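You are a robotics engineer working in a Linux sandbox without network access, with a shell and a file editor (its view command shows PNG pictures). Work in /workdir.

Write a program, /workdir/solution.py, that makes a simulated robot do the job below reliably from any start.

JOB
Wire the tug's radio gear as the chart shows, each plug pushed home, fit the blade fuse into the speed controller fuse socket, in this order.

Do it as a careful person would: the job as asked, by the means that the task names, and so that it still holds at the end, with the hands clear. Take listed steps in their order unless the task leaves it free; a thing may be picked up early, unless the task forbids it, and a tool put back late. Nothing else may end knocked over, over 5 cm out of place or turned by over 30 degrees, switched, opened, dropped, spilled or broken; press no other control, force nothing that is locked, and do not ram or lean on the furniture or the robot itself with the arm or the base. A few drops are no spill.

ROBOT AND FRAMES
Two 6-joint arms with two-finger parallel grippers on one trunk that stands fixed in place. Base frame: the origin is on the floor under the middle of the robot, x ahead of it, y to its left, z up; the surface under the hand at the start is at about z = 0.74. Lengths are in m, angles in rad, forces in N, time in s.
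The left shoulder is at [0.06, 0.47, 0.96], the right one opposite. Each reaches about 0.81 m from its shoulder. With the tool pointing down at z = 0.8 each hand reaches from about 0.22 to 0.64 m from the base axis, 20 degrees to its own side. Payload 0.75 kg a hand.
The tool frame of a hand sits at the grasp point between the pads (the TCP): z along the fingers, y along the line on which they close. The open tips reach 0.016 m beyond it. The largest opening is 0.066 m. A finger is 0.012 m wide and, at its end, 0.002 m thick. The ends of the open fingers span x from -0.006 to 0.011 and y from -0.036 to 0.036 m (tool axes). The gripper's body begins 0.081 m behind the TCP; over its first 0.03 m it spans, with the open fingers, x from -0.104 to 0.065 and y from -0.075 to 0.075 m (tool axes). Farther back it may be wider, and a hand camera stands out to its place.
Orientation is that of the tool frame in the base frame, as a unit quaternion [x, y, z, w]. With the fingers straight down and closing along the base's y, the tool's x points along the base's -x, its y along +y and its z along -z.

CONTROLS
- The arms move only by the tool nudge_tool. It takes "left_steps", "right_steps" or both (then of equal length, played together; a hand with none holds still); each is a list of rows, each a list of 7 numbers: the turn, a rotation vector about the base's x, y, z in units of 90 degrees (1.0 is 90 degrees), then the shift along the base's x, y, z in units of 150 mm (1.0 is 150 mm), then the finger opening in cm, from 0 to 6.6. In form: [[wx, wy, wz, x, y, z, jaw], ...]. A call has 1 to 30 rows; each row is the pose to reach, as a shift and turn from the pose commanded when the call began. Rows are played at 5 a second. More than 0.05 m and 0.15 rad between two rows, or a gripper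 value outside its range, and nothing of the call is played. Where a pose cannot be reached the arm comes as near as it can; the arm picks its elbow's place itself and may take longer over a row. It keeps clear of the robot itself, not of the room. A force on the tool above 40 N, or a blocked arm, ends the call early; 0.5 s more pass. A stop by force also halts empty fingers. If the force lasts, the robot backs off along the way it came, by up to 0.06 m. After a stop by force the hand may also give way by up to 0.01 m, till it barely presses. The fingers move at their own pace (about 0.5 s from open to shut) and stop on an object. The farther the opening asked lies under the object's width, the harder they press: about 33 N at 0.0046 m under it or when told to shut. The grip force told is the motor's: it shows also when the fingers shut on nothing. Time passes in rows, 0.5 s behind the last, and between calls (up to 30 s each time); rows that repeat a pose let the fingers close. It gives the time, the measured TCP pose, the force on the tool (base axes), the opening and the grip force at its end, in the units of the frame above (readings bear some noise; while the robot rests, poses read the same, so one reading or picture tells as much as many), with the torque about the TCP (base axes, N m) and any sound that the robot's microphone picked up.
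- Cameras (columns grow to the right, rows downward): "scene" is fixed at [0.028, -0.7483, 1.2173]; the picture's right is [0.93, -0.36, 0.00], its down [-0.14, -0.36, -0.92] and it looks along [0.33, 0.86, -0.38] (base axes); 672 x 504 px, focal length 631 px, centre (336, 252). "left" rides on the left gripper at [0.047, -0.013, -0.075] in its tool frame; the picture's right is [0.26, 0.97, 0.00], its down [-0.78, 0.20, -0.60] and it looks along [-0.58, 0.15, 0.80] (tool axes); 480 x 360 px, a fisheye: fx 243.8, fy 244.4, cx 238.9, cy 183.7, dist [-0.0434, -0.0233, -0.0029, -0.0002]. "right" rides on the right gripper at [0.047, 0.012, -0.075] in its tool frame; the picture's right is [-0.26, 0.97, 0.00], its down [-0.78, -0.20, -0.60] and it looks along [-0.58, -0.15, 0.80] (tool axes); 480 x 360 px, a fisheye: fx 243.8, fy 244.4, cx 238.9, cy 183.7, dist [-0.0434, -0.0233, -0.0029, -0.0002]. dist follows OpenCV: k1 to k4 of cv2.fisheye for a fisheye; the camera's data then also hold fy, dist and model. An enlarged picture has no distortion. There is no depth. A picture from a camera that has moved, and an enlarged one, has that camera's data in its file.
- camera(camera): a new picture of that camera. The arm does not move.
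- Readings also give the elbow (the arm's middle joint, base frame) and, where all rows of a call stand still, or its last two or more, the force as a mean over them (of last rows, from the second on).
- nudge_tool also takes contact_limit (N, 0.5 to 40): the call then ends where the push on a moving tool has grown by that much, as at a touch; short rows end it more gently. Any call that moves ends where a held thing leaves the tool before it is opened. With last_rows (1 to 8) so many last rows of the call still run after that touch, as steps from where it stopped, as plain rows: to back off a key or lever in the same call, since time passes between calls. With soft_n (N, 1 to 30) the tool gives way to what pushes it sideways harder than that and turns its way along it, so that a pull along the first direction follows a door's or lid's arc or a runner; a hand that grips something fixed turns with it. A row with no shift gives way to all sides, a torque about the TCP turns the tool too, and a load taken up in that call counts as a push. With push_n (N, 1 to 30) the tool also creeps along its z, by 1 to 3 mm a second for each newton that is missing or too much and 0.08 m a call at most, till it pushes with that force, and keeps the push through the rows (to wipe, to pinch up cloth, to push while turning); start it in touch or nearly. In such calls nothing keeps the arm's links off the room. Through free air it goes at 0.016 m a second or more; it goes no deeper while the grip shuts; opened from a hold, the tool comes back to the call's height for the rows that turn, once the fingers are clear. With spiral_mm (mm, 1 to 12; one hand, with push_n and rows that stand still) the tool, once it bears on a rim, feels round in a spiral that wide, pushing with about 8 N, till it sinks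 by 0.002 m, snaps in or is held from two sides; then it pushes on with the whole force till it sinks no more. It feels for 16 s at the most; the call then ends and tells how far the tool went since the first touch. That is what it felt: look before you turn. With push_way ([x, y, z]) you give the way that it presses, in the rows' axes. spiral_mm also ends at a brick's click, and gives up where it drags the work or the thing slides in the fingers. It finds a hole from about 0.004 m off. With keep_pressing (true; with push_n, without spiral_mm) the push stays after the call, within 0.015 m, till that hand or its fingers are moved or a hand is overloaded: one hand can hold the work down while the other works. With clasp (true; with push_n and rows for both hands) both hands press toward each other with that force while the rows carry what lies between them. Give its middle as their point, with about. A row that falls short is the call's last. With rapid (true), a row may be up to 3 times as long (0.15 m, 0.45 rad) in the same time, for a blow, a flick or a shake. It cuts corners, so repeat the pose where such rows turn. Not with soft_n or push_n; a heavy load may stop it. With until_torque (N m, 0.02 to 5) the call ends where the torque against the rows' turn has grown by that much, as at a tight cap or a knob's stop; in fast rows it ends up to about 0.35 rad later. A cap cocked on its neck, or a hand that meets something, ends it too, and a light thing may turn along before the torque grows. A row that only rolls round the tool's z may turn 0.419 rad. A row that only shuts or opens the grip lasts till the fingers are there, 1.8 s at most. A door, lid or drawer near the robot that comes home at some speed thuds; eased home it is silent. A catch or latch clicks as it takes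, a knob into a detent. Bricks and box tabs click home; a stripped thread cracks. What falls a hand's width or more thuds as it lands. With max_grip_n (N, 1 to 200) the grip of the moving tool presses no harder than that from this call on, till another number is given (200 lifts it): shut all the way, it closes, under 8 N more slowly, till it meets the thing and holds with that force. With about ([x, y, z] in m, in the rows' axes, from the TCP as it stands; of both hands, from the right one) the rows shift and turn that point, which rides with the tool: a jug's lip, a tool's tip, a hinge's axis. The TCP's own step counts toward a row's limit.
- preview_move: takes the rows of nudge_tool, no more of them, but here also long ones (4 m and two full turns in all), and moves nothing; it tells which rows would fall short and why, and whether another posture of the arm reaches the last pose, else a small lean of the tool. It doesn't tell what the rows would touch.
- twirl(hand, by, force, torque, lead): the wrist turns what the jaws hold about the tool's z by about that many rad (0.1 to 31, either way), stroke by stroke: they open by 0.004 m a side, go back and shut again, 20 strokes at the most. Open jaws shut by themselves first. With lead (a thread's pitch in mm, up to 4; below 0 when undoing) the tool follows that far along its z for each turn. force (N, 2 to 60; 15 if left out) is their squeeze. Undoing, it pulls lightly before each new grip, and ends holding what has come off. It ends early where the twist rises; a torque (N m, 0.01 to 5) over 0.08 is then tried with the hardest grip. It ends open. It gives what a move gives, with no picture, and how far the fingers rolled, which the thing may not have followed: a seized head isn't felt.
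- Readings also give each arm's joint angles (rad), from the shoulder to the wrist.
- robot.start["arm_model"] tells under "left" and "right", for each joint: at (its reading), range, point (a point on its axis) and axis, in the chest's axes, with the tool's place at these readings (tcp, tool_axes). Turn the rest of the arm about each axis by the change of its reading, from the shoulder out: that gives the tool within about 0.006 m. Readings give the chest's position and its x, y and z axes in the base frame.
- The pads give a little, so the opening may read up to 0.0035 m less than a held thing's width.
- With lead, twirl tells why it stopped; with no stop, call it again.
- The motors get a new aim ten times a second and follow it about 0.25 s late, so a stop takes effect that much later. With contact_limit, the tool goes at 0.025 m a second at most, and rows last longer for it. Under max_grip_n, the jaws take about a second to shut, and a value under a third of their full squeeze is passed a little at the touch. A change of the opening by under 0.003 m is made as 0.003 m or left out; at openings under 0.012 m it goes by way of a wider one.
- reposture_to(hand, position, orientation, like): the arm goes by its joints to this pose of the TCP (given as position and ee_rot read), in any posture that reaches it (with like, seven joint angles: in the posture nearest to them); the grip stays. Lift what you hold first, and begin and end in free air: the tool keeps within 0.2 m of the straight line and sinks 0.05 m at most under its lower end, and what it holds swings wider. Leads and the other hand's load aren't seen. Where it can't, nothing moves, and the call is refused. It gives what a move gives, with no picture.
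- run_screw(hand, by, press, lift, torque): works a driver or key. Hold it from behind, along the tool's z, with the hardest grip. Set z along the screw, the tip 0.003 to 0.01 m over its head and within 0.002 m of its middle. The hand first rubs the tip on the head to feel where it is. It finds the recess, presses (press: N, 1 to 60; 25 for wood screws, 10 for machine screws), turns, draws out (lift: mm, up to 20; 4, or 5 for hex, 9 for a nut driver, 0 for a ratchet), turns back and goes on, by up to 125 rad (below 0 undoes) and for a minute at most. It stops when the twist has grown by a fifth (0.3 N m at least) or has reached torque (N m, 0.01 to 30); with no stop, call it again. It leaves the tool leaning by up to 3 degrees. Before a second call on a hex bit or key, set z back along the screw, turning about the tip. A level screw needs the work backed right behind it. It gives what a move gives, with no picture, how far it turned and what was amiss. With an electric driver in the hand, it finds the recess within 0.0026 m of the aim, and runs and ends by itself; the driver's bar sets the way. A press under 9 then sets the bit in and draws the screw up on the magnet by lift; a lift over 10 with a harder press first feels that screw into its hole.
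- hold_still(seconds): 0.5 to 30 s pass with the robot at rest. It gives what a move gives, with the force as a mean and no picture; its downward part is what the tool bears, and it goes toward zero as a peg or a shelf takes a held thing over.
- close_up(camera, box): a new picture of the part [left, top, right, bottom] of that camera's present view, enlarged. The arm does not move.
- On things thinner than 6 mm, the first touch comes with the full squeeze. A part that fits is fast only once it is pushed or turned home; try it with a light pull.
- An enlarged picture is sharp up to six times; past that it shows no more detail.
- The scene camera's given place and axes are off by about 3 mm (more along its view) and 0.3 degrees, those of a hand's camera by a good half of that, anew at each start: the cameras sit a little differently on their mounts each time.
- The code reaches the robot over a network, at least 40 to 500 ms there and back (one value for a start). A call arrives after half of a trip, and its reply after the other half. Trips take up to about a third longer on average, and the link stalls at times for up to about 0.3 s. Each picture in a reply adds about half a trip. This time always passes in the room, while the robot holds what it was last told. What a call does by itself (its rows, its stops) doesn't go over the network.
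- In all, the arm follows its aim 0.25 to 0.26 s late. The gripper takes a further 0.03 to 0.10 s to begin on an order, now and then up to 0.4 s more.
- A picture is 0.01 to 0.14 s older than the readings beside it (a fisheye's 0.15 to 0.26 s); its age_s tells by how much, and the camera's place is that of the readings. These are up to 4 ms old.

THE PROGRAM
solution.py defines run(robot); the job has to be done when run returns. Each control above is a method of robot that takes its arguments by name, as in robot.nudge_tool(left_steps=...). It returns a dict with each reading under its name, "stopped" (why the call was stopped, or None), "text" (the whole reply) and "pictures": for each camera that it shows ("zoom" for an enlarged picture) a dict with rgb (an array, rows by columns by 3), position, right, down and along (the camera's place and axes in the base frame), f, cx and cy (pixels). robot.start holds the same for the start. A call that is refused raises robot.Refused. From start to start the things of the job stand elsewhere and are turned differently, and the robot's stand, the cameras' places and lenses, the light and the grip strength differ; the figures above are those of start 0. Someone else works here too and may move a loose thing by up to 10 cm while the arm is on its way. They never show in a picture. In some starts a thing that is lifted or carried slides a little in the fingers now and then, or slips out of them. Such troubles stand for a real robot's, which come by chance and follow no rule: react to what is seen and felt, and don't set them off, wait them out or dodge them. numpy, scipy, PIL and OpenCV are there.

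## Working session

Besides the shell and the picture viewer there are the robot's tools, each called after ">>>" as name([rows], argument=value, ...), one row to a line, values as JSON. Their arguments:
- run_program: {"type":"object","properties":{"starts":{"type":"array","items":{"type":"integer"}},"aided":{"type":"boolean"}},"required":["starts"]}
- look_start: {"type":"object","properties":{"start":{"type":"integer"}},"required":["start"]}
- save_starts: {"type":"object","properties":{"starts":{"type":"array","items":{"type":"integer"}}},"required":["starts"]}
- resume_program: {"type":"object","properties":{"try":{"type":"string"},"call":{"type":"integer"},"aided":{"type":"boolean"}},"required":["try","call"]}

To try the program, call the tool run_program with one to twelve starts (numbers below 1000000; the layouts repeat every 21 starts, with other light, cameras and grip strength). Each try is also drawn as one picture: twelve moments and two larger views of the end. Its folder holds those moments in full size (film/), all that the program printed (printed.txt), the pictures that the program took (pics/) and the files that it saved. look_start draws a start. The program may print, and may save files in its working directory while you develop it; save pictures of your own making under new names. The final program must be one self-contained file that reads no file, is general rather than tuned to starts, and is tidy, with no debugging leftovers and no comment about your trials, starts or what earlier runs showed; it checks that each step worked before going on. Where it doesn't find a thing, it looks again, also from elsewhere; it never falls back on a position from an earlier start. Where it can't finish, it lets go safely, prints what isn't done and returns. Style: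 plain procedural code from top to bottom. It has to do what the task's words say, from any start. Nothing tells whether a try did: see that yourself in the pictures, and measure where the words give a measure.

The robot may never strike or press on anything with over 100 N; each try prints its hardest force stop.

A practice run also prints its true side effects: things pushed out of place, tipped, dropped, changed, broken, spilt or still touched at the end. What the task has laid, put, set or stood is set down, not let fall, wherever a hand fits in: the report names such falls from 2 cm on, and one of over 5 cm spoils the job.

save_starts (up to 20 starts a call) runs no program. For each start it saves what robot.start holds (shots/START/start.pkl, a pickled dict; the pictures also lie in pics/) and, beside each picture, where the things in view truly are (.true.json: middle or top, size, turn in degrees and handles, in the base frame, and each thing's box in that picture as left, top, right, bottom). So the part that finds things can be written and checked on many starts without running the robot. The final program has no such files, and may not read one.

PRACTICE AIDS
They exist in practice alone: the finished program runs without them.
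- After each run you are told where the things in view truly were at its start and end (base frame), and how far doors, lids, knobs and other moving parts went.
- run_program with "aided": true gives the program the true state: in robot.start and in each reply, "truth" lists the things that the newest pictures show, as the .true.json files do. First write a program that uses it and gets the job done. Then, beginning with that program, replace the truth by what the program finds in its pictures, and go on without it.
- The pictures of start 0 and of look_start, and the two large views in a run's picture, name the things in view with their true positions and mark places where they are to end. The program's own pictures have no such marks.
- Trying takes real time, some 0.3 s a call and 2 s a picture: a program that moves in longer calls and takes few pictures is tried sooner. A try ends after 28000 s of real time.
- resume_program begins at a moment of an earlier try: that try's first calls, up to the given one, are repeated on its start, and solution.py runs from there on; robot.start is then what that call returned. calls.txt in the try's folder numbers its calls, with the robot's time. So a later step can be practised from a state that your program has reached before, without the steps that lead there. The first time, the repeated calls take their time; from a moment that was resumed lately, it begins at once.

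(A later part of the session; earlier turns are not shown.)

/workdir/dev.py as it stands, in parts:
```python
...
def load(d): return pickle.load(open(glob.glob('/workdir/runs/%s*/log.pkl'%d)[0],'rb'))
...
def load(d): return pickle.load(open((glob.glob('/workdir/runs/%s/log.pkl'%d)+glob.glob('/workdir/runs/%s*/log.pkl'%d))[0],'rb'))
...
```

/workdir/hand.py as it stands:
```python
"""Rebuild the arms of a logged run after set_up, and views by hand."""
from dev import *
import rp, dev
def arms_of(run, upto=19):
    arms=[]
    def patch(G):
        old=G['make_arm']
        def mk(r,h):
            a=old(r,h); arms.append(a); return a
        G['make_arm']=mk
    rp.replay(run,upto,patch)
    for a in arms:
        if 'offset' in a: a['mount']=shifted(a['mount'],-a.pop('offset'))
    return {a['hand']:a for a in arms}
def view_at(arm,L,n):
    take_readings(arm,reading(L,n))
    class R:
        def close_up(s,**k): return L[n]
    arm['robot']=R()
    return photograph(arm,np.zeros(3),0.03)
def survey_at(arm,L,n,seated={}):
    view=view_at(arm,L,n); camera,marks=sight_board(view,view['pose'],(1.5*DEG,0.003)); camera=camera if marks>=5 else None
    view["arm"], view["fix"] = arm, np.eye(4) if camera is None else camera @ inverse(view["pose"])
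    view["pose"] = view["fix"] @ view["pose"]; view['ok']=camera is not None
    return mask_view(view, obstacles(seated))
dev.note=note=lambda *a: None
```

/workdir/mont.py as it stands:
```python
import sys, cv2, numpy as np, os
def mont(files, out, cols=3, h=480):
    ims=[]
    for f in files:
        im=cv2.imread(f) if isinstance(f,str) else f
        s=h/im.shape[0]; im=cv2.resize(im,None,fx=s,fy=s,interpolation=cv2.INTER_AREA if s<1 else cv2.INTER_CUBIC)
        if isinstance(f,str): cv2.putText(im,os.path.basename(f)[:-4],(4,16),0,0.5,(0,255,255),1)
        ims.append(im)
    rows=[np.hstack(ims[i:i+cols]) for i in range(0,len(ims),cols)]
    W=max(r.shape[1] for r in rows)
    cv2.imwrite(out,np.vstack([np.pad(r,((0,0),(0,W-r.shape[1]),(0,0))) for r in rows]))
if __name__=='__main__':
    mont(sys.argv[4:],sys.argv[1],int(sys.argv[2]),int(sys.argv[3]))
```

>>> run_program(starts=[104,105,106,109], aided=true)

```text
start 104: the program ran to its end; ended at 1026 s after 599 calls; force stops 1, the hardest at 40 N; side effects: none; picture: runs/033_start104/film.png
truly, at the start (base frame, m): red lead middle [0.367, -0.009, 0.743]; red plug middle [0.381, 0.122, 0.747], turned -9.0 degrees; red plug middle [0.353, -0.14, 0.747], turned -26.0 degrees; yellow lead middle [0.297, 0.161, 0.743]; yellow plug middle [0.349, 0.335, 0.747], turned -24.0 degrees; yellow plug middle [0.245, -0.013, 0.747], turned -20.0 degrees; blue lead middle [0.42, -0.027, 0.743]; blue plug middle [0.421, 0.122, 0.746], turned 180.0 degrees; blue plug middle [0.417, -0.176, 0.746], turned -1.0 degrees; green lead middle [0.29, 0.002, 0.743]; green plug middle [0.334, 0.176, 0.746], turned -15.0 degrees; green plug middle [0.247, -0.172, 0.746], turned 167.0 degrees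; blade fuse middle [0.462, -0.094, 0.744], turned 68.0 degrees; propeller nozzle middle [0.315, -0.41, 0.758], turned -90.0 degrees; new propeller middle [0.455, -0.4, 0.757], turned -90.0 degrees
truly, at the end (base frame, m): red lead middle [0.427, 0.142, 0.777]; red plug middle [0.501, 0.18, 0.782], turned 90.0 degrees; red plug middle [0.501, 0.113, 0.782], turned 91.0 degrees; yellow lead middle [0.413, 0.161, 0.765]; yellow plug middle [0.5, 0.245, 0.783], turned -77.0 degrees; yellow plug middle [0.501, 0.068, 0.783], turned -98.0 degrees; blue lead middle [0.426, -0.035, 0.767]; blue plug middle [0.503, 0.023, 0.782], turned 90.0 degrees; blue plug middle [0.503, -0.103, 0.782], turned 90.0 degrees; green lead middle [0.415, -0.141, 0.768]; green plug middle [0.503, -0.058, 0.782], turned 91.0 degrees; green plug middle [0.503, -0.235, 0.782], turned 89.0 degrees; blade fuse middle [0.555, 0.035, 0.815], turned 90.0 degrees
All eight plugs and the fuse are home.

start 105: the program ran to its end; ended at 1041 s after 714 calls; force stops 0; side effects: none; picture: runs/033_start105/film.png
truly, at the start (base frame, m): red lead middle [0.445, 0.166, 0.743]; red plug middle [0.407, 0.292, 0.747], turned 14.0 degrees; red plug middle [0.483, 0.04, 0.747], turned -3.0 degrees; yellow lead middle [0.265, 0.017, 0.743]; yellow plug middle [0.269, 0.199, 0.747], turned -8.0 degrees; yellow plug middle [0.261, -0.164, 0.747], turned -5.0 degrees; blue lead middle [0.448, -0.134, 0.743]; blue plug middle [0.421, 0.013, 0.746], turned -169.0 degrees; blue plug middle [0.474, -0.28, 0.746], turned 10.0 degrees; green lead middle [0.304, -0.076, 0.743]; green plug middle [0.282, 0.101, 0.746], turned 7.0 degrees; green plug middle [0.327, -0.254,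 0.746], turned -172.0 degrees; blade fuse middle [0.345, 0.21, 0.744], turned 31.0 degrees; propeller nozzle middle [0.315, -0.41, 0.758], turned -90.0 degrees
truly, at the end (base frame, m): red lead middle [0.429, 0.156, 0.773]; red plug middle [0.5, 0.18, 0.783], turned 75.0 degrees; red plug middle [0.501, 0.113, 0.782], turned -92.0 degrees; yellow lead middle [0.414, 0.16, 0.763]; yellow plug middle [0.501, 0.245, 0.782], turned 91.0 degrees; yellow plug middle [0.5, 0.068, 0.783], turned 132.0 degrees; blue lead middle [0.425, -0.037, 0.769]; blue plug middle [0.503, 0.023, 0.782], turned 90.0 degrees; blue plug middle [0.503, -0.103, 0.782], turned 89.0 degrees; green lead middle [0.416, -0.141, 0.768]; green plug middle [0.503, -0.058, 0.782], turned -88.0 degrees; green plug middle [0.503, -0.235, 0.782], turned -91.0 degrees; blade fuse middle [0.555, 0.035, 0.815], turned 90.0 degrees
All eight plugs and the fuse are home.

start 106: the program ran to its end; ended at 1481 s after 774 calls; force stops 0; side effects: none; picture: runs/033_start106/film.png
truly, at the start (base frame, m): red lead middle [0.418, 0.146, 0.743]; red plug middle [0.369, 0.267, 0.747], turned -160.0 degrees; red plug middle [0.472, 0.026, 0.747], turned 22.0 degrees; yellow lead middle [0.232, 0.087, 0.743]; yellow plug middle [0.214, 0.268, 0.747], turned -1.0 degrees; yellow plug middle [0.251, -0.094, 0.747], turned 2.0 degrees; blue lead middle [0.44, 0.073, 0.744]; blue plug middle [0.395, 0.216, 0.746], turned 26.0 degrees; blue plug middle [0.466, -0.073, 0.746], turned -172.0 degrees; green lead middle [0.428, 0.17, 0.745]; green plug middle [0.439, 0.348, 0.746], turned -3.0 degrees; green plug middle [0.415, -0.009, 0.746], turned 177.0 degrees; blade fuse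 middle [0.313, 0.34, 0.744], turned -58.0 degrees; propeller nozzle middle [0.315, -0.31, 0.758], turned -90.0 degrees; new propeller middle [0.455, -0.3, 0.757], turned -90.0 degrees
truly, at the end (base frame, m): red lead middle [0.322, 0.114, 0.748]; red plug middle [0.209, 0.062, 0.748], turned 141.0 degrees; red plug middle [0.434, 0.098, 0.75], turned 163.0 degrees; yellow lead middle [0.328, 0.216, 0.762]; yellow plug middle [0.163, 0.278, 0.727], turned -154.0 degrees; yellow plug middle [0.501, 0.167, 0.782], turned 93.0 degrees; blue lead middle [0.425, 0.063, 0.77]; blue plug middle [0.503, 0.123, 0.782], turned -91.0 degrees; blue plug middle [0.503, -0.003, 0.782], turned -90.0 degrees; green lead middle [0.419, -0.034, 0.764]; green plug middle [0.503, 0.042, 0.782], turned 91.0 degrees; green plug middle [0.503, -0.135, 0.782], turned 90.0 degrees; blade fuse middle [0.535, 0.437, 0.744], turned -135.0 degrees; propeller nozzle middle [0.315, -0.31, 0.758], turned -90.0 degrees
Not done: battery OUT, BATT, motor IN, fuse

start 109: the program ran to its end; ended at 1011 s after 601 calls; force stops 0; side effects: none; picture: runs/033_start109/film.png
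truly, at the start (base frame, m): red lead middle [0.364, 0.108, 0.743]; red plug middle [0.371, 0.24, 0.747], turned -6.0 degrees; red plug middle [0.357, -0.024, 0.747], turned -23.0 degrees; yellow lead middle [0.251, 0.1, 0.743]; yellow plug middle [0.267, 0.281, 0.747], turned -12.0 degrees; yellow plug middle [0.235, -0.081, 0.747], turned -9.0 degrees; blue lead middle [0.459, -0.061, 0.743]; blue plug middle [0.47, 0.088, 0.746], turned 176.0 degrees; blue plug middle [0.445, -0.209, 0.746], turned -5.0 degrees; green lead middle [0.413, 0.044, 0.743]; green plug middle [0.432, 0.222, 0.746], turned -7.0 degrees; green plug middle [0.395, -0.134, 0.746], turned 175.0 degrees; blade fuse middle [0.473, -0.015, 0.744], turned 65.0 degrees; propeller nozzle middle [0.315, -0.41, 0.758], turned -90.0 degrees; new propeller middle [0.455, -0.4, 0.757], turned -90.0 degrees
truly, at the end (base frame, m): red lead middle [0.428, 0.148, 0.771]; red plug middle [0.501, 0.18, 0.782], turned -107.0 degrees; red plug middle [0.501, 0.112, 0.782], turned 93.0 degrees; yellow lead middle [0.414, 0.159, 0.762]; yellow plug middle [0.5, 0.244, 0.782], turned 91.0 degrees; yellow plug middle [0.501, 0.067, 0.782], turned 90.0 degrees; blue lead middle [0.427, -0.034, 0.767]; blue plug middle [0.503, 0.023, 0.782], turned 89.0 degrees; blue plug middle [0.503, -0.103, 0.782], turned 88.0 degrees; green lead middle [0.417, -0.14, 0.765]; green plug middle [0.503, -0.058, 0.782], turned 95.0 degrees; green plug middle [0.503, -0.235, 0.782], turned -84.0 degrees; blade fuse middle [0.555, 0.035, 0.815], turned 90.0 degrees
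All eight plugs and the fuse are home.
```

```bash
cd /workdir; ./ev 033_start106 130; grep SURVEY runs/033_start106/notes.txt | sed "s/np.float64//g; s/\.0//g; s/'//g" | cut -c1-230
```

```text
[20] MOVE left orange [-0.2071  0.2381] [0.015 0.34 ] -8.9 
[39] MOVE left green [-0.0766  0.245 ] CH1 -2.2 
[94] MOVE right green [-0.0773 -0.1707] servo IN 2.1 
[151] MOVE left blue [-0.1193  0.1134] SIGNAL 1.3 
[216] MOVE left cable [-0.1438 -0.0716] [-0.16  0.04] -4.4 
[236] MOVE left yellow [-0.264  -0.1935] MOTOR 2.9 
[238] grip 1.6 pitch 20 inset 2.0 open 0.027 width 0.015 lean 20.0
[291] MOVE left cable [-0.0632 -0.0152] [-0.235 -0.035] 0.0544 
[315] MOVE left blue [-0.1906 -0.0744] CH2 -4.1 
[367] MOVE left red [-0.0998  0.095 ] battery OUT -1.1 
[370] NOT TAKEN crossed
[375] inspect battery OUT 3.0 0.0
[377] MOVE left red [-0.1    0.095] battery OUT -0.972 
[380] NOT TAKEN crossed
[385] inspect battery OUT 3.0 0.0
[387] MOVE left cable [-0.1     0.0381] [-0.185  0.04 ] -1.9 
[406] MOVE left cable [-0.1689  0.0374] [-0.21  -0.035] 1.7 
[423] MOVE left cable [-0.1942 -0.0214] [-0.235 -0.085] 2.0 
[439] MOVE right cable [-0.2291 -0.0632] [-0.235 -0.135] 2.2 
[456] MOVE left cable [-0.2249 -0.1047] [-0.235 -0.035] 2.1 
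[475] MOVE left cable [-0.229  -0.0445] [-0.235  0.04 ] 2.1 
[495] MOVE left cable [-0.2323  0.0352] [-0.235 -0.035] 2.2 
[514] MOVE left cable [-0.2441 -0.0201] [-0.185  0.04 ] 2.1 
[532] MOVE left cable [-0.1874  0.0417] [-0.21  -0.035] 2.0 
[551] MOVE left cable [-0.2208 -0.0068] [-0.21   0.065] 2.1 
[572] MOVE left cable [-0.2063  0.0589] [-0.235 -0.01 ] 2.1 
[592] MOVE left cable [-0.2341  0.0035] [-0.235 -0.085] 3.0 
[608] MOVE right cable [-0.2479 -0.0356] [-0.235 -0.11 ] 2.2 
[624] MOVE left cable [-0.2458 -0.0335] [-0.235  0.04 ] 2.3 
[641] MOVE left cable [-0.2278  0.0365] [-0.235 -0.035] 2.4 
[659] MOVE left cable [-0.226   0.0398] [-0.235 -0.035] 2.3 
[677] MOVE left cable [-0.2464 -0.0087] [-0.235  0.065] 2.2 
[697] MOVE left cable [-0.2287  0.059 ] [-0.21 -0.01] 3.1 
[716] MOVE left cable [-0.2247  0.0191] [-0.235 -0.06 ] 2.1 
[735] MOVE left cable [-0.2448 -0.0372] [-0.235 -0.11 ] 2.1 
[740] NOT TAKEN gone
[745] MOVE left cable [-0.1708 -0.0092] [-0.235  0.04 ] 3.7 
[761] MOVE right cable [-0.2494  0.0353] [-0.21  -0.035] 4.0 
[763] grip 1.7 pitch 14 inset 5.0 open 0.0216 width 0.0036 lean 12.0
[774] SEATED 5 {'CH1': 'green', 'servo IN': 'green', 'SIGNAL': 'blue', 'MOTOR': 'yellow', 'CH2': 'blue'}
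real 1929 s
[20] SURVEY {blue, red} [(yellow, [-301, 168], 96), (yellow, [-264, -193], -84), (red, [-146, 167], 108), (blue, [-119, 114], 117), (green, [-77, 245], 86), (green, [-100, -107], -94), (blue, [-50, -171], -82), (red, [-41, -74], -
[39] SURVEY {blue, red} [(yellow, [-301, 168], 96), (yellow, [-264, -193], -84), (red, [-146, 167], 108), (blue, [-119, 114], 117), (green, [-77, 245], 86), (blue, [-50, -171], -82), (green, [-100, -107], -94), (red, [-42, -74], -
[94] SURVEY {blue, red} [(yellow, [-301, 168], 96), (yellow, [-264, -193], -84), (red, [-146, 167], 108), (blue, [-119, 113], 116), (blue, [-50, -172], -83), (green, [-77, -171], -68), (red, [-42, -73], -66), (orange, [17, 342], -
[151] SURVEY {red} [(yellow, [-301, 168], 96), (yellow, [-264, -193], -84), (red, [-145, 167], 107), (blue, [-119, 113], 116), (blue, [-50, -171], -82), (red, [-42, -73], -66), (orange, [17, 342], -45)]
[216] SURVEY {red} [(yellow, [-301, 168], 96), (yellow, [-264, -193], -84), (red, [-146, 167], 108), (blue, [-87, -141], -32), (red, [-42, -73], -66), (orange, [17, 342], -45)]
[236] SURVEY {red} [(yellow, [-301, 168], 96), (yellow, [-264, -193], -84), (red, [-145, 167], 108), (blue, [-186, -74], -79), (red, [-42, -74], -66), (orange, [18, 341], -45)]
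[291] SURVEY {red} [(red, [-145, 167], 108), (blue, [-187, -74], -79), (red, [-42, -74], -66), (orange, [18, 342], -45)]
[315] SURVEY {blue, red} [(red, [-125, 137], 79), (red, [-245, -92], -134), (blue, [-191, -74], -79), (orange, [17, 342], -45)]
[367] SURVEY {red} [(red, [-230, -105], -134), (red, [-100, 95], 86), (orange, [17, 342], -45)]
[377] SURVEY {red} [(red, [-230, -105], -134), (red, [-100, 95], 86), (orange, [17, 342], -45)]
[387] SURVEY {red} [(red, [-230, -105], -134), (red, [-100, 95], 86), (orange, [17, 342], -45)]
[406] SURVEY set() [(red, [-184, 92], 93), (red, [-138, -145], -96), (orange, [17, 342], -45)]
[423] SURVEY set() [(red, [-251, 8], 146), (red, [-129, -158], -94), (orange, [17, 342], -45)]
[439] SURVEY set() [(red, [-287, -81], -152), (red, [-122, -151], -89), (orange, [18, 342], -45)]
[456] SURVEY set() [(red, [-272, -147], -122), (red, [-123, -141], -91), (orange, [17, 342], -45)]
[475] SURVEY set() [(red, [-287, -62], -144), (red, [-128, -140], -91), (orange, [17, 342], -45)]
[495] SURVEY set() [(red, [-292, 25], -153), (red, [-133, -84], -100), (orange, [17, 342], -45)]
[514] SURVEY set() [(red, [-293, -55], -128), (red, [-135, -88], -101), (orange, [17, 342], -45)]
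[532] SURVEY set() [(red, [-241, 18], -138), (red, [-136, -75], -126), (orange, [17, 342], -45)]
[551] SURVEY set() [(red, [-261, -54], -117), (red, [-138, -73], -118), (orange, [16, 342], -45)]
[572] SURVEY set() [(red, [-264, 41], -144), (red, [-138, -71], -110), (orange, [17, 342], -45)]
[592] SURVEY set() [(red, [-290, -28], -133), (red, [-135, -74], -106), (orange, [17, 342], -45)]
[608] SURVEY set() [(red, [-137, -82], -108), (red, [-295, -71], -134), (orange, [18, 342], -45)]
[624] SURVEY set() [(red, [-298, -69], -130), (red, [-138, -83], -108), (orange, [17, 342], -45)]
[641] SURVEY set() [(red, [-280, 2], -121), (red, [-139, -74], -110), (orange, [17, 343], -45)]
[659] SURVEY set() [(red, [-279, 20], -145), (red, [-146, -72], -131), (orange, [17, 343], -45)]
[677] SURVEY set() [(red, [-145, -73], -121), (red, [-289, -51], -123), (orange, [17, 342], -45)]
[697] SURVEY set() [(red, [-284, 45], -148), (red, [-143, -69], -118), (orange, [16, 342], -45)]
[716] SURVEY set() [(red, [-271, -18], -131), (red, [-148, -64], -141), (orange, [17, 343], -45)]
[735] SURVEY set() [(red, [-139, -77], -115), (red, [-285, -81], -124), (orange, [17, 342], -45)]
[745] SURVEY set() [(red, [-289, -75], -118), (red, [-140, -78], -114), (orange, [17, 342], -45)]
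[761] SURVEY set() [(red, [-127, 25], -65), (red, [-278, -42], -75), (orange, [17, 342], -45)]
```

```bash
cd /workdir && ./ev 033_start104 130; sed -n '/^\[2[0-9]\]/p;/^\[3[0-3]\]/p' runs/033_start104/notes.txt | cut -c1-170
```

```text
[17] MOVE right orange [-0.0456 -0.0951] [ 0.015 -0.36 ] -3.5 
[38] MOVE right blue [-0.0983 -0.1738] CH2 -2.3 
[95] MOVE left blue [-0.1142  0.1009] SIGNAL -10.0 
[151] MOVE left green [-0.1817  0.1733] CH1 -0.3853 
[212] MOVE left yellow [-0.1649  0.3356] motor IN 1.1 
[266] MOVE left yellow [-0.2574  0.009 ] MOTOR 2.8 
[322] MOVE right green [-0.2781 -0.2261] servo IN 7.2 
[325] grip 1.7 pitch 20 inset 2.0 open 0.025 width 0.013 lean 10.0
[366] MOVE left cable [-0.144   0.0638] [-0.21  0.04] 3.1 
[385] MOVE right cable [-0.1658 -0.1032] [-0.235 -0.085] 3.4 
[403] MOVE left red [-0.2329  0.1149] battery OUT 1.8 
[451] MOVE left red [-0.2158  0.0295] BATT -7.4 
[510] MOVE right orange [ 0.0252 -0.3631] [-0.21  -0.135] -8.5 
[531] MOVE left orange [-0.2107 -0.1295] fuse -11.3 
[599] SEATED 9 {'fuse': 'orange', 'BATT': 'red', 'CH2': 'blue', 'SIGNAL': 'blue', 'CH1': 'green', 'motor IN': 'yellow', 'MOTOR': '
real 1383 s
[20]      land False [ 0.4 26.7 -4.   2.1 30.   4.8] [ -7.2  -5.5 -13.5] [ 3.  19.5 10.5  2.5  5.5  3.5] [-1  1  1  1 -1 -1] right False
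[21] again [4.5 4.4 1.8] [-0.1 -0.1 -1.1] 0.0051 0.561
[21] grip 6.5 pitch 2 inset 5.0 open 0.041 width 0.029 lean 0.0
[22]      land False [ 0.4  2.8 -1.8 -2.1 -3.5  0.1] [ 0.7  0.4 -1.1] [ 3.  19.5 10.5  2.5  5.5  3.5] [ 1  1  1  0 -1  1] right False
[23] again [ 2.3 -1.1 -0.3] [ 0.4252 -0.2076  0.7759] 0.0048 0.5854
[24]      land True [ 2.2 -1.3 -0.9  0.8  1.1  0.1] [-0.7  1.2  1. ] [ 3.  19.5 10.5  2.5  5.5  3.5] [ 1  1 -1  1  1 -1] right False
[25]      land True [  2.5 -14.7  16.2  -0.9  -3.9   1.1] [-2.  -0.2  3.7] [ 2.6 19.8 10.3  2.3  5.3  3.5] [ 0  1  1  0 -1  0] right True
[25] down [-1.9  1.  -2.1]
[26] shut 0.0281
[27]      land False [ 2.4  2.5 -4.7  0.8 -2.3  2.2] [0.1 2.1 0. ] [ 2.6 19.8 10.3  2.3  5.3  3.5] [ 0 -1 -1  0  1  1] right False
[28]      land False [ -5.9  -3.6  -1.5  26.7  19.5 -19.7] [-2.8  1.1  2.3] [ 2.6 19.8 10.3  2.3  5.3  3.5] [-1  1  1  1 -1 -1] right False
[29]      land True [ -1.6 -15.1   6.9   5.2   3.5  -5.6] [-0.2 -0.   5.7] [ 2.6 19.8 10.3  2.3  5.3  3.5] [ 1  1  1 -1 -1  1] right True
[31]      land True [ 1.1 -5.8 -2.   0.3 -0.5  1. ] [1.6 1.  3.3] [ 2.6 19.8 10.3  2.3  5.3  3.5] [ 0 -1 -1  0  1  1] right False
```

```bash
cd /workdir && cat surv.py | head -40; ./py surv.py 033_start106 200 480
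```

```text
"""surv.py RUN first last: the surveys of a run, seen from above (both hands side by side)"""
from hand import *
run=sys.argv[1]; first,last=int(sys.argv[2]),int(sys.argv[3]); size=int(sys.argv[4]) if len(sys.argv)>4 else 640
L=load(run); A=arms_of(run); ims=[]
def wide(n): return n<len(L) and L[n]['name']=='close_up' and L[n]['kw']['box'][2]-L[n]['kw']['box'][0]>150
g=np.stack(np.meshgrid(np.arange(0.08,-0.35,-MM),np.arange(0.42,-0.42,-MM),[0.003],indexing='ij'),-1)[:,:,0]
for n in range(first,min(last,len(L))):
    if wide(n) and wide(n+1) and L[n]['kw']['camera']=='left' and L[n+1]['kw']['camera']=='right':
        vs=[survey_at(A[h],L,n+k) for k,h in enumerate(HANDS)]; im=[];ok=[]
        for v in vs:
            sp=pixels(v,place(inverse(v['pose']),g)); im.append(sample(bgr(v),sp)); ok.append((sample(mask_view(v)['open'],sp)*in_picture(v,sp))>0.5)
        left=ok[0]&((g[...,1]>0)|~ok[1])
        ims.append(label(np.where(left[...,None],im[0],im[1]),str(n)))
sheet(ims,3 if size<700 else 2,size)
```

View /workdir/tmp/a.png

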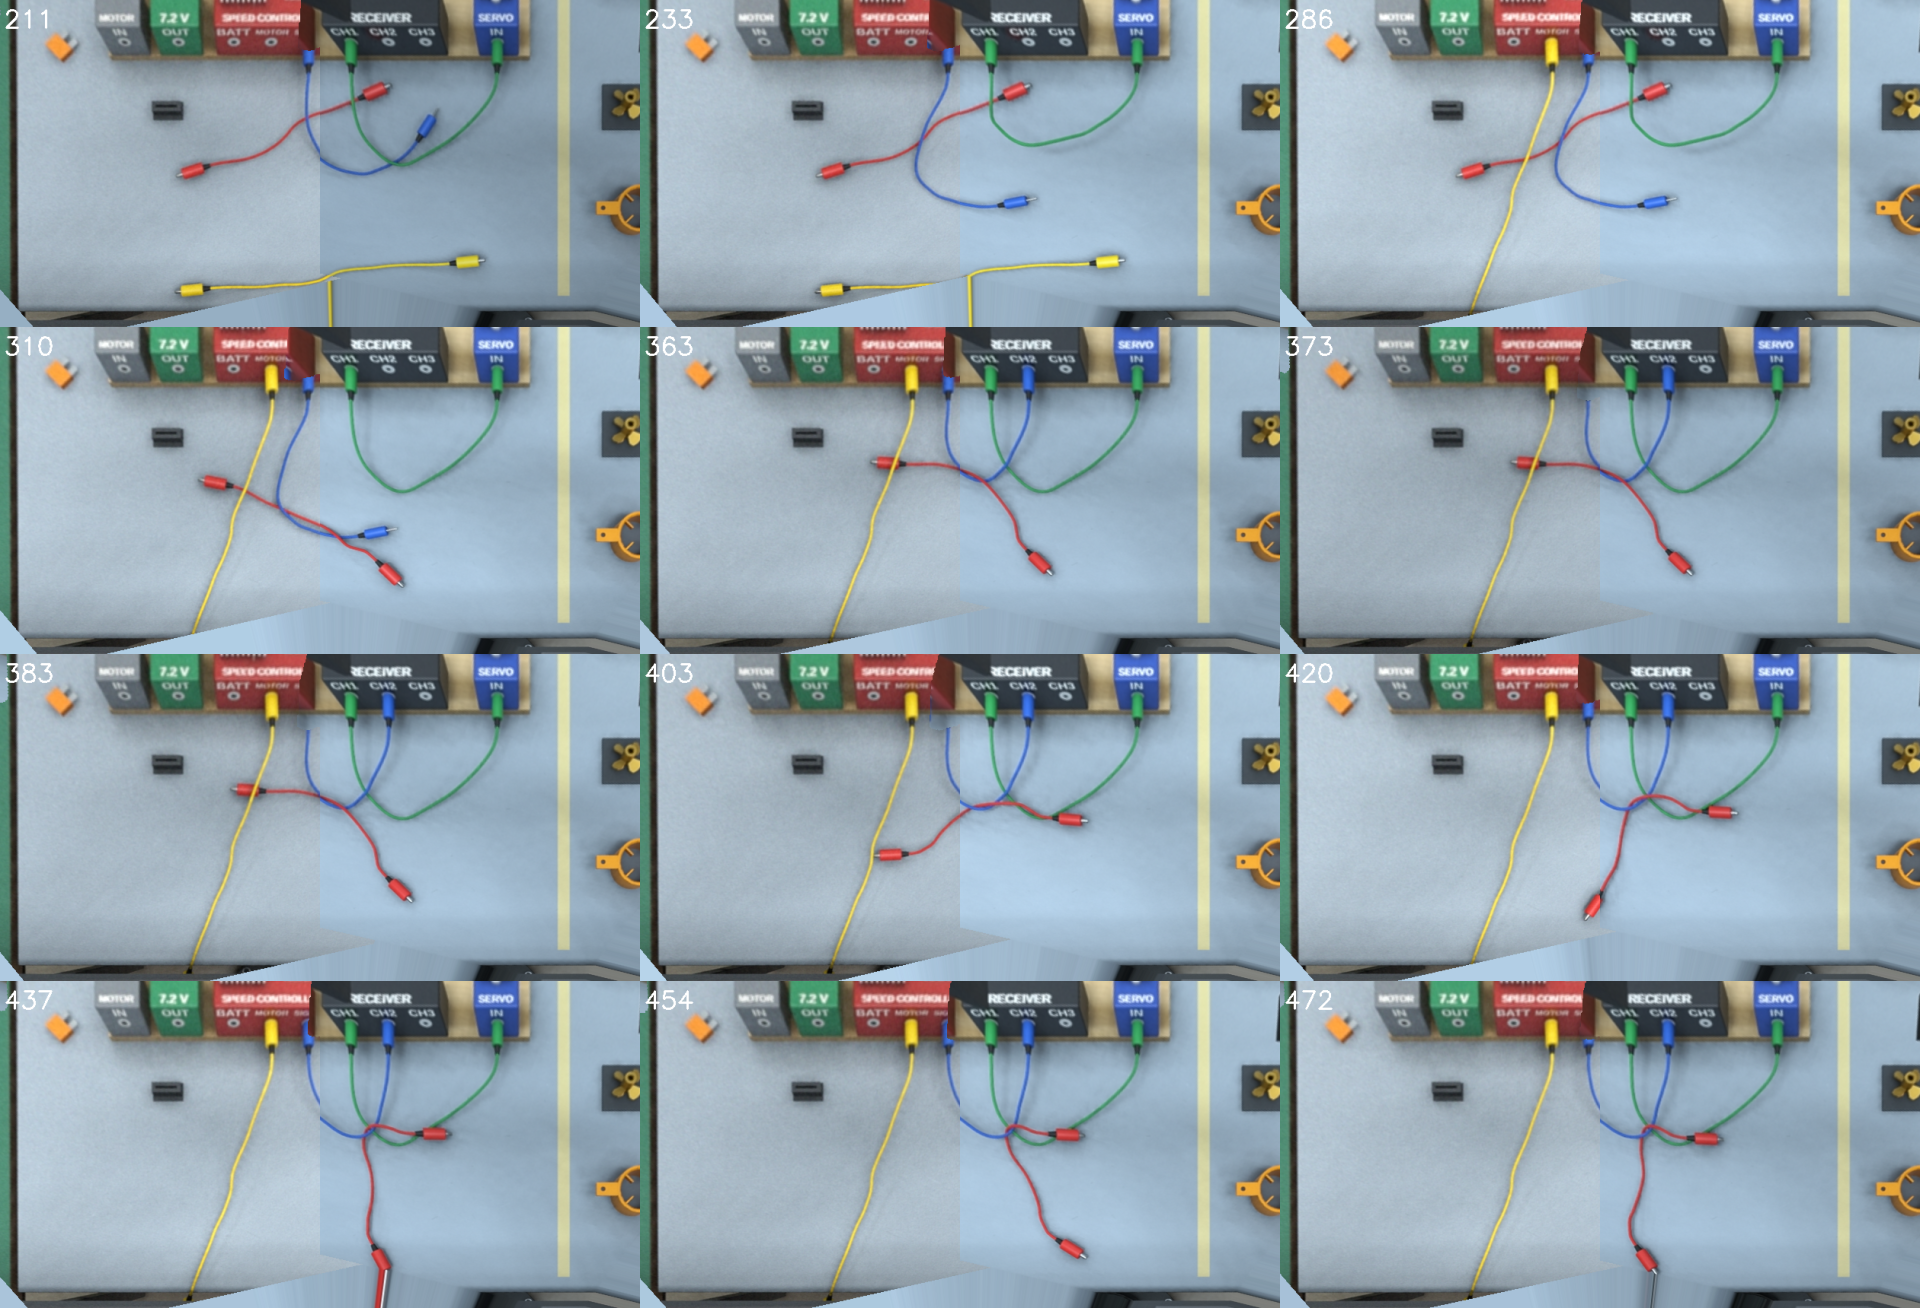

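```bash
cd /workdir && cat xres.py xcont.py | head -70; cat > twins.py <<'EOF'
import re, glob, ast, numpy as np, sys
S = {"motor IN": 245, "battery OUT": 180, "BATT": 113, "MOTOR": 68, "SIGNAL": 23, "CH1": -58, "CH2": -103, "servo IN": -235}
LEN = dict(red=220, yellow=320, blue=250, green=310)
rows = []
for f in sorted(glob.glob('runs/0[2-9][0-9]_*/notes.txt')):
    if int(f[5:8]) < int(sys.argv[1]): continue
    ev = []
    for l in open(f):
        if ' SURVEY ' in l and '[(' in l:
            try: ev.append(('S', eval(l[l.index('[('):], {'np': np})))
            except Exception: pass
        m = re.match(r'\[(\d+)\] MOVE (\w+) (\w+) \[\s*(\S+)\s+(\S+)\s*\] (motor IN|battery OUT|BATT|MOTOR|SIGNAL|CH1|CH2|servo IN)', l)
        if m: ev.append(('M', m.groups()))
        if ' RESULT ' in l and 'True' in l: ev.append(('R', None))
    for i, e in enumerate(ev):
        if e[0] == 'M' and i + 2 < len(ev) and ev[i + 1][0] == 'R' and ev[i + 2][0] == 'S' and ev[i - 1][0] == 'S':
            n, hand, kind, x, y, sock = e[1]; p = np.array([float(x), float(y)]) * 1000
            own = [q for q in ev[i - 1][1] if q[0] == kind]
            if len(own) != 2: continue
            own.sort(key=lambda q: np.linalg.norm(p - q[1])); tw = own[1]
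            aft = [q for q in ev[i + 2][1] if q[0] == kind]
            d = np.linalg.norm(np.array(tw[1]) - [-38, S[sock]]) / LEN[kind]
            rows.append((tw[1][0], '%s %-6s %-11s from %s twin %s %4d d/L %.2f -> %s' % (f[5:-10], kind, sock, np.round(p).astype(int), np.array(tw[1]).astype(int), tw[2], d, (np.array(aft[0][1]).astype(int), aft[0][2]) if aft else None), aft[0][1][0] if aft else -999))
rows.sort()
print(len(rows))
for r in rows:
    if r[0] < -235 or r[2] < -270: print(r[1].replace('array', ''))
EOF
python3 twins.py 26
```

```text
def fake_arm(st,hand):
    s=1 if hand=='left' else -1
    arm={"hand": hand, "side": -s, "shoulder": np.array([0.06,0.47*s,0.9601]), "limits": np.array([[-3.05433, 3.05433], [-1.81514, 1.22173], [0.03491, 3.10669], [-3.05433, 3.05433], [-1.8326, 2.19911], [-3.05433, 3.05433]]),
      "lengths": np.array([0.3058,0.3,0.1997]), "bend": np.arctan2(np.hypot(0.0608,0.0722),0.2909)-0.11764, "band": DEAD_BAND.copy(), "lead": np.zeros(6), "way": np.zeros(6), "jaw": 0.0}
    take_readings(arm,st); return arm
def plug(robot,sc,P):
    r=robot.close_up(camera='scene',box=[346, 228, 414, 279])
    t=min([t for t in r['truth'] if t['name'].endswith('plug')],key=lambda t:np.linalg.norm(np.array(t['centre'])-P))
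    return np.round((np.array(t['centre'])-P)/MM),t['tilt']
def jac(a,q):
    T=tool_for(a,q); J=np.zeros((6,6))
    for i in range(6):
        U=tool_for(a,q+1e-5*np.eye(6)[i]); J[:,i]=np.r_[U[:3,3]-T[:3,3],turn_vector(U@inverse(T))]/1e-5
    return J
def aim_at(robot,L,aims,**kw):
    a0=L['joints']+L['lead']; r=play(robot,L,aims,**kw); L['lead']=np.zeros(6) if r['stopped'] else aims[-1]-L['joints']; return r
def main(robot):
    old = pickle.load(open('/workdir/runs/%s/log.pkl' % FROM, 'rb'))[0]
    now = robot.start; robot.start = old
    arms, seated = [make_arm(robot, hand) for hand in HANDS], dict(SEATED)
    for arm in arms: take_readings(arm, now)
    set_up(arms)
    do_job(arms, seated)
    note("SEATED", len(seated), seated)
127
029_start1 yellow MOTOR       from [-264 -193] twin [-301  168]   96 d/L 0.88 -> (([-327,  221]), 132)
031_start22 yellow MOTOR       from [-264 -194] twin [-301  168]   96 d/L 0.88 -> (([-318,  216]), 118)
033_start106 yellow MOTOR       from [-264 -194] twin [-301  168]   96 d/L 0.88 -> None
029_start13 yellow MOTOR       from [-259 -224] twin [-300  138]   97 d/L 0.85 -> (([-319,  195]), 113)
031_start31 yellow MOTOR       from [-254  -29] twin [-292  333]   96 d/L 1.15 -> (([-275,  294]), 125)
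030_start19 green  servo IN    from [-230 -184] twin [-291  165]  100 d/L 1.53 -> (([-255,    7]), 129)
029_start8 yellow motor IN    from [-281  118] twin [-288 -246]  -91 d/L 1.72 -> (([-265,   10]), -120)
031_start36 yellow MOTOR       from [-234  -67] twin [-283  293]   98 d/L 1.04 -> (([-276,  292]), 127)
029_start4 yellow motor IN    from [-247  282] twin [-279  -81]  -95 d/L 1.27 -> (([-264,    8]), -122)
030_start4 yellow motor IN    from [-247  281] twin [-279  -81]  -95 d/L 1.27 -> (([-263,    9]), -122)
033_start109 yellow motor IN    from [-247  281] twin [-279  -81]  -95 d/L 1.27 -> (([-262,    7]), -122)
029_start13 green  servo IN    from [-218 -129] twin [-271  221]   98 d/L 1.65 -> (([-251,   -1]), 121)
030_start6 yellow MOTOR       from [-145 -137] twin [-271  204]  111 d/L 0.84 -> (([-292,  260]), 115)
030_start20 yellow motor IN    from [-165  336] twin [-269  -12] -107 d/L 1.08 -> (([-258,   11]), -118)
031_start41 yellow motor IN    from [-165  336] twin [-269  -12] -107 d/L 1.08 -> (([-258,    9]), -118)
033_start104 yellow motor IN    from [-165  336] twin [-269  -12] -107 d/L 1.08 -> (([-257,    9]), -119)
030_start20 green  CH1         from [-182  174] twin [-268 -170] -104 d/L 0.83 -> (([-281, -230]), -106)
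031_start30 yellow MOTOR       from [-144 -255] twin [-267   84]  102 d/L 0.72 -> (([-296,  120]), 108)
031_start41 green  CH1         from [-182  173] twin [-267 -170] -104 d/L 0.82 -> (([-281, -192]), -110)
033_start104 green  CH1         from [-182  173] twin [-267 -170] -104 d/L 0.82 -> (([-278, -226]), -101)
030_start19 yellow motor IN    from [-244  279] twin [-264  -82] -103 d/L 1.24 -> (([-226,  -24]), -117)
027_start0 yellow motor IN    from [-246  200] twin [-253 -165]  -91 d/L 1.45 -> (([-247,    1]), -117)
029_start18 yellow motor IN    from [-150  277] twin [-253  -70] -117 d/L 1.19 -> (([-244,   -1]), -115)
029_start5 green  servo IN    from [-183  -74] twin [-253  272]  101 d/L 1.78 -> (([-201,   38]), 115)
033_start105 yellow motor IN    from [-246  199] twin [-253 -165]  -91 d/L 1.45 -> (([-248,    1]), -117)
029_start5 yellow motor IN    from [-148  318] twin [-250  -30] -109 d/L 1.09 -> (([-16, 247]), 2)
029_start3 yellow MOTOR       from [-129 -240] twin [-245  102]  105 d/L 0.66 -> (([-258,  127]), 95)
030_start3 yellow MOTOR       from [-129 -240] twin [-245  102]  105 d/L 0.66 -> (([-261,  134]), 100)
031_start3 yellow MOTOR       from [-129 -240] twin [-245  102]  105 d/L 0.66 -> (([-261,  132]), 99)
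030_start7 green  servo IN    from [-106 -141] twin [-240  148]  109 d/L 1.40 -> (([-230,   11]), 113)
029_start17 yellow motor IN    from [-248  229] twin [ -68 -413]  -59 d/L 2.06 -> None
030_start9 yellow motor IN    from [-232  103] twin [ -68 -413]  -59 d/L 2.06 -> None
```

```bash
cd /workdir && for n in 388 389 408 457 484 543 563 564 568 569; do python3 -c "
import json; d=json.load(open('runs/032_start104/pics/${n}_zoom.json')); print($n, d['position'], d['along'])"; done; python3 - <<'EOF'
from mont import mont
mont(['runs/032_start104/pics/%d_zoom.png' % n for n in (334, 335, 388, 389, 390, 563, 564, 568)], 'tmp/a.png', 4, 470)
EOF
grep -n "" runs/032_start104/calls.txt | sed -n '355,366p;520,535p' | tr '\n' ';'
```

```text
388 [0.2259, 0.1521, 1.2372] [0.696, 0.1409, -0.7041]
389 [0.4131, -0.022, 0.8695] [0.7343, 0.0851, -0.6735]
408 [0.4166, -0.0215, 0.8725] [0.7361, 0.0872, -0.6712]
457 [0.4161, -0.0213, 0.8724] [0.7355, 0.0881, -0.6718]
484 [0.4118, -0.0171, 0.8706] [0.7236, 0.0879, -0.6846]
543 [0.4116, -0.0171, 0.8702] [0.7222, 0.0872, -0.6862]
563 [0.401, 0.1042, 0.8805] [0.732, 0.2424, -0.6367]
564 [0.4117, -0.0153, 0.8757] [0.7255, 0.093, -0.6819]
568 [0.3952, 0.1128, 0.895] [0.6776, 0.2594, -0.6881]
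569 [0.3146, -0.1972, 1.2037] [0.5745, 0.0889, -0.8137]
355:355 593.9 s nudge_tool;356:356 596.7 s nudge_tool;357:357 598.9 s nudge_tool;358:358 601.3 s nudge_tool;359:359 604.6 s nudge_tool;360:360 607.5 s nudge_tool;361:361 607.8 s close_up;362:362 608.3 s close_up;363:363 613.4 s nudge_tool;364:364 616.9 s nudge_tool;365:365 617.2 s close_up;366:366 620.1 s nudge_tool;520:520 878.7 s close_up;521:521 881.9 s nudge_tool;522:522 882.2 s close_up;523:523 884.5 s nudge_tool;524:524 886.5 s nudge_tool;525:525 889.1 s nudge_tool;526:526 890.7 s nudge_tool;527:527 893.2 s nudge_tool;528:528 898.0 s nudge_tool;529:529 900.2 s nudge_tool;530:530 900.5 s close_up;531:531 901.0 s close_up;532:532 903.2 s nudge_tool;533:533 905.2 s nudge_tool;534:534 907.1 s nudge_tool;535:535 909.2 s nudge_tool;
```

View /workdir/tmp/a.png

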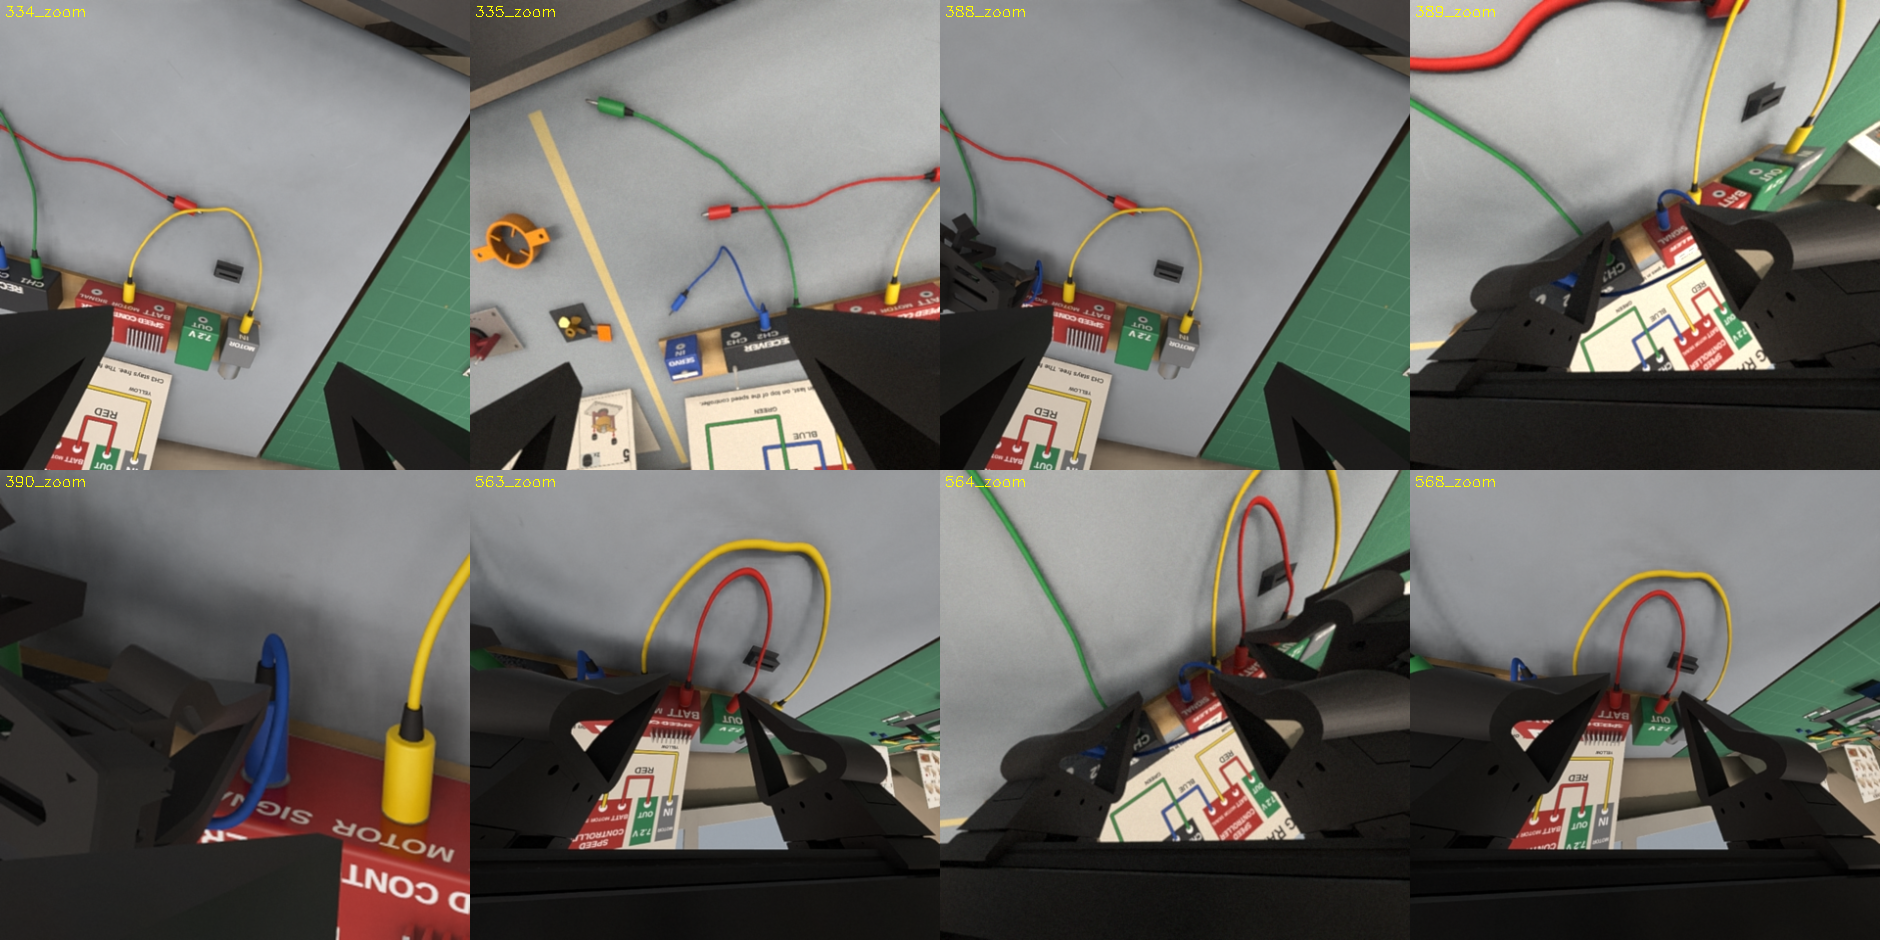

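```bash
cd /workdir && cat hand.py dev.py | head -90; cat py; grep -h -A1 "MOVE .* orange" runs/0{29,30,31,33}_*/notes.txt >/dev/null; python3 - <<'EOF'
import glob, re
out = []
for f in sorted(glob.glob('/workdir/runs/0[23][0-9]_*/notes.txt')):
    if int(f[14:17]) < 29: continue
    kind = None
    for l in open(f):
        m = re.match(r'\[(\d+)\] MOVE \w+ (\w+)', l)
        if m: kind = m.group(2)
        m = re.match(r'\[(\d+)\] again .* (\S+)$', l)
        if m and float(m.group(2)) < 0.72: out.append((float(m.group(2)), kind, f[14:-10], m.group(1)))
for o in sorted(out): print(*o, end=' | ')
EOF
```

```text
"""Rebuild the arms of a logged run after set_up, and views by hand."""
from dev import *
import rp, dev
def arms_of(run, upto=19):
    arms=[]
    def patch(G):
        old=G['make_arm']
        def mk(r,h):
            a=old(r,h); arms.append(a); return a
        G['make_arm']=mk
    rp.replay(run,upto,patch)
    for a in arms:
        if 'offset' in a: a['mount']=shifted(a['mount'],-a.pop('offset'))
    return {a['hand']:a for a in arms}
def view_at(arm,L,n):
    take_readings(arm,reading(L,n))
    class R:
        def close_up(s,**k): return L[n]
    arm['robot']=R()
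    return photograph(arm,np.zeros(3),0.03)
def survey_at(arm,L,n,seated={}):
    view=view_at(arm,L,n); camera,marks=sight_board(view,view['pose'],(1.5*DEG,0.003)); camera=camera if marks>=5 else None
    view["arm"], view["fix"] = arm, np.eye(4) if camera is None else camera @ inverse(view["pose"])
    view["pose"] = view["fix"] @ view["pose"]; view['ok']=camera is not None
    return mask_view(view, obstacles(seated))
dev.note=note=lambda *a: None
import glob,pickle,time,sys
for f in sorted(glob.glob('/workdir/src/*.py')): exec(open(f).read())
from mont import mont
np.set_printoptions(precision=4,suppress=True,linewidth=200)
def tool_pose(e,h): return pose(Rotation.from_quat(e[h+'_ee_rot']).as_matrix(),e[h+'_position'])
def jac(a,q):
    T=tool_for(a,q); J=np.zeros((6,6))
    for i in range(6):
        U=tool_for(a,q+1e-5*np.eye(6)[i]); J[:,i]=np.r_[U[:3,3]-T[:3,3],turn_vector(U@inverse(T))]/1e-5
    return J
def load(d): return pickle.load(open(glob.glob('/workdir/runs/%s*/log.pkl'%d)[0],'rb'))
def views(L):
    out=[]
    for e in L[1:]:
        for k,v in e.get('pictures',{}).items():
            out.append(dict(v,hand=e['kw'].get('camera'),n=e['n'],kind=k,truth=e.get('truth')))
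    return out
def bgr(v): return np.ascontiguousarray(v['rgb'][:,:,::-1])
def reading(L,n):
    while 'left_position' not in L[n]: n-=1
    return L[n]
def prep(v,pose_=np.eye(4),gains=np.ones(3)):
    v['image']=cv2.GaussianBlur(v['rgb'].astype(np.float32)*np.float32(gains),(0,0),0.8); v['pose']=pose_; return v
def draw(v,outline,T,im=None,col=(0,255,255),up=2):
    if im is None: im=cv2.resize(cv2.convertScaleAbs(bgr(v),alpha=1.3),None,fx=up,fy=up,interpolation=cv2.INTER_CUBIC)
    F=inverse(v['pose'])@T; mk=stack_marks(outline(inverse(F)[:3,3])); sp,n=project_marks(v,F,mk)
    for p in (sp+0.5)*up-0.5: cv2.circle(im,(int(round(p[0]*8)),int(round(p[1]*8))),10,col,-1,cv2.LINE_AA,3)
    return im
def load(d): return pickle.load(open((glob.glob('/workdir/runs/%s/log.pkl'%d)+glob.glob('/workdir/runs/%s*/log.pkl'%d))[0],'rb'))
def sheet(ims, cols, size=420, out='tmp/a.png'):
    ims=[cv2.resize(i,(size,int(size*ims[0].shape[0]/ims[0].shape[1])),interpolation=cv2.INTER_AREA) for i in ims]
    while len(ims)%cols: ims.append(ims[0]*0)
    cv2.imwrite(out,np.vstack([np.hstack(ims[i:i+cols]) for i in range(0,len(ims),cols)]))
def label(im,text):
    s=im.shape[1]/700; cv2.putText(im,text,(5,int(30*s)),0,0.9*s,(255,255,255),max(1,int(2*s))); return im
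#!/bin/bash
cd /workdir; PYTHONPATH=/workdir:$PYTHONPATH exec python3 "$@"
0.0 orange 031_start35 22 | 0.0 red 030_start17 181 | 0.0 red 030_start17 239 | 0.0 red 030_start17 250 | 0.0 red 030_start17 269 | 0.0 yellow 029_start3 704 | 0.0 yellow 030_start17 418 | 0.0 yellow 030_start9 425 | 0.0 yellow 030_start9 431 | 0.0 yellow 030_start9 457 | 0.0 yellow 030_start9 464 | 0.0127 yellow 030_start9 477 | 0.0253 yellow 030_start9 419 | 0.0253 yellow 030_start9 451 | 0.038 yellow 030_start9 413 | 0.038 yellow 030_start9 444 | 0.0909 yellow 030_start9 470 | 0.1139 red 030_start17 169 | 0.122 orange 029_start5 597 | 0.122 orange 029_start5 615 | 0.1364 yellow 030_start9 438 | 0.1392 red 030_start17 46 | 0.1463 orange 029_start5 545 | 0.1515 yellow 030_start9 483 | 0.1585 orange 029_start5 563 | 0.1899 yellow 030_start3 643 | 0.1951 orange 029_start5 580 | 0.2658 yellow 030_start17 353 | 0.3038 red 029_start1 455 | 0.3038 yellow 030_start3 671 | 0.3165 red 029_start1 465 | 0.3165 yellow 030_start3 716 | 0.3291 red 029_start1 430 | 0.3291 yellow 030_start3 661 | 0.3418 red 029_start1 483 | 0.3418 red 029_start1 573 | 0.3418 yellow 030_start3 652 | 0.3418 yellow 030_start3 680 | 0.3671 yellow 030_start3 630 | 0.3797 yellow 030_start3 707 | 0.3924 red 029_start1 474 | 0.3924 red 029_start1 564 | 0.3924 yellow 030_start3 698 | 0.4146 orange 031_start30 591 | 0.4177 yellow 029_start3 539 | 0.443 yellow 030_start3 689 | 0.4878 orange 031_start31 21 | 0.5244 orange 030_start20 23 | 0.561 orange 033_start104 21 | 0.5854 orange 031_start41 21 | 0.5854 orange 033_start104 23 | 0.5976 orange 030_start9 21 | 0.6098 orange 029_start17 473 | 0.6098 orange 031_start17 605 | 0.622 orange 029_start17 475 | 0.622 orange 030_start20 21 | 0.6341 orange 031_start30 24 | 0.6463 orange 029_start13 23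 | 0.6463 orange 031_start37 26 | 0.6585 orange 029_start5 23 | 0.6585 orange 031_start30 22 | 0.6585 orange 031_start36 23 | 0.6707 orange 029_start13 21 | 0.6707 orange 031_start30 601 | 0.6951 orange 031_start41 23 | 0.7089 green 030_start4 264 | 
```

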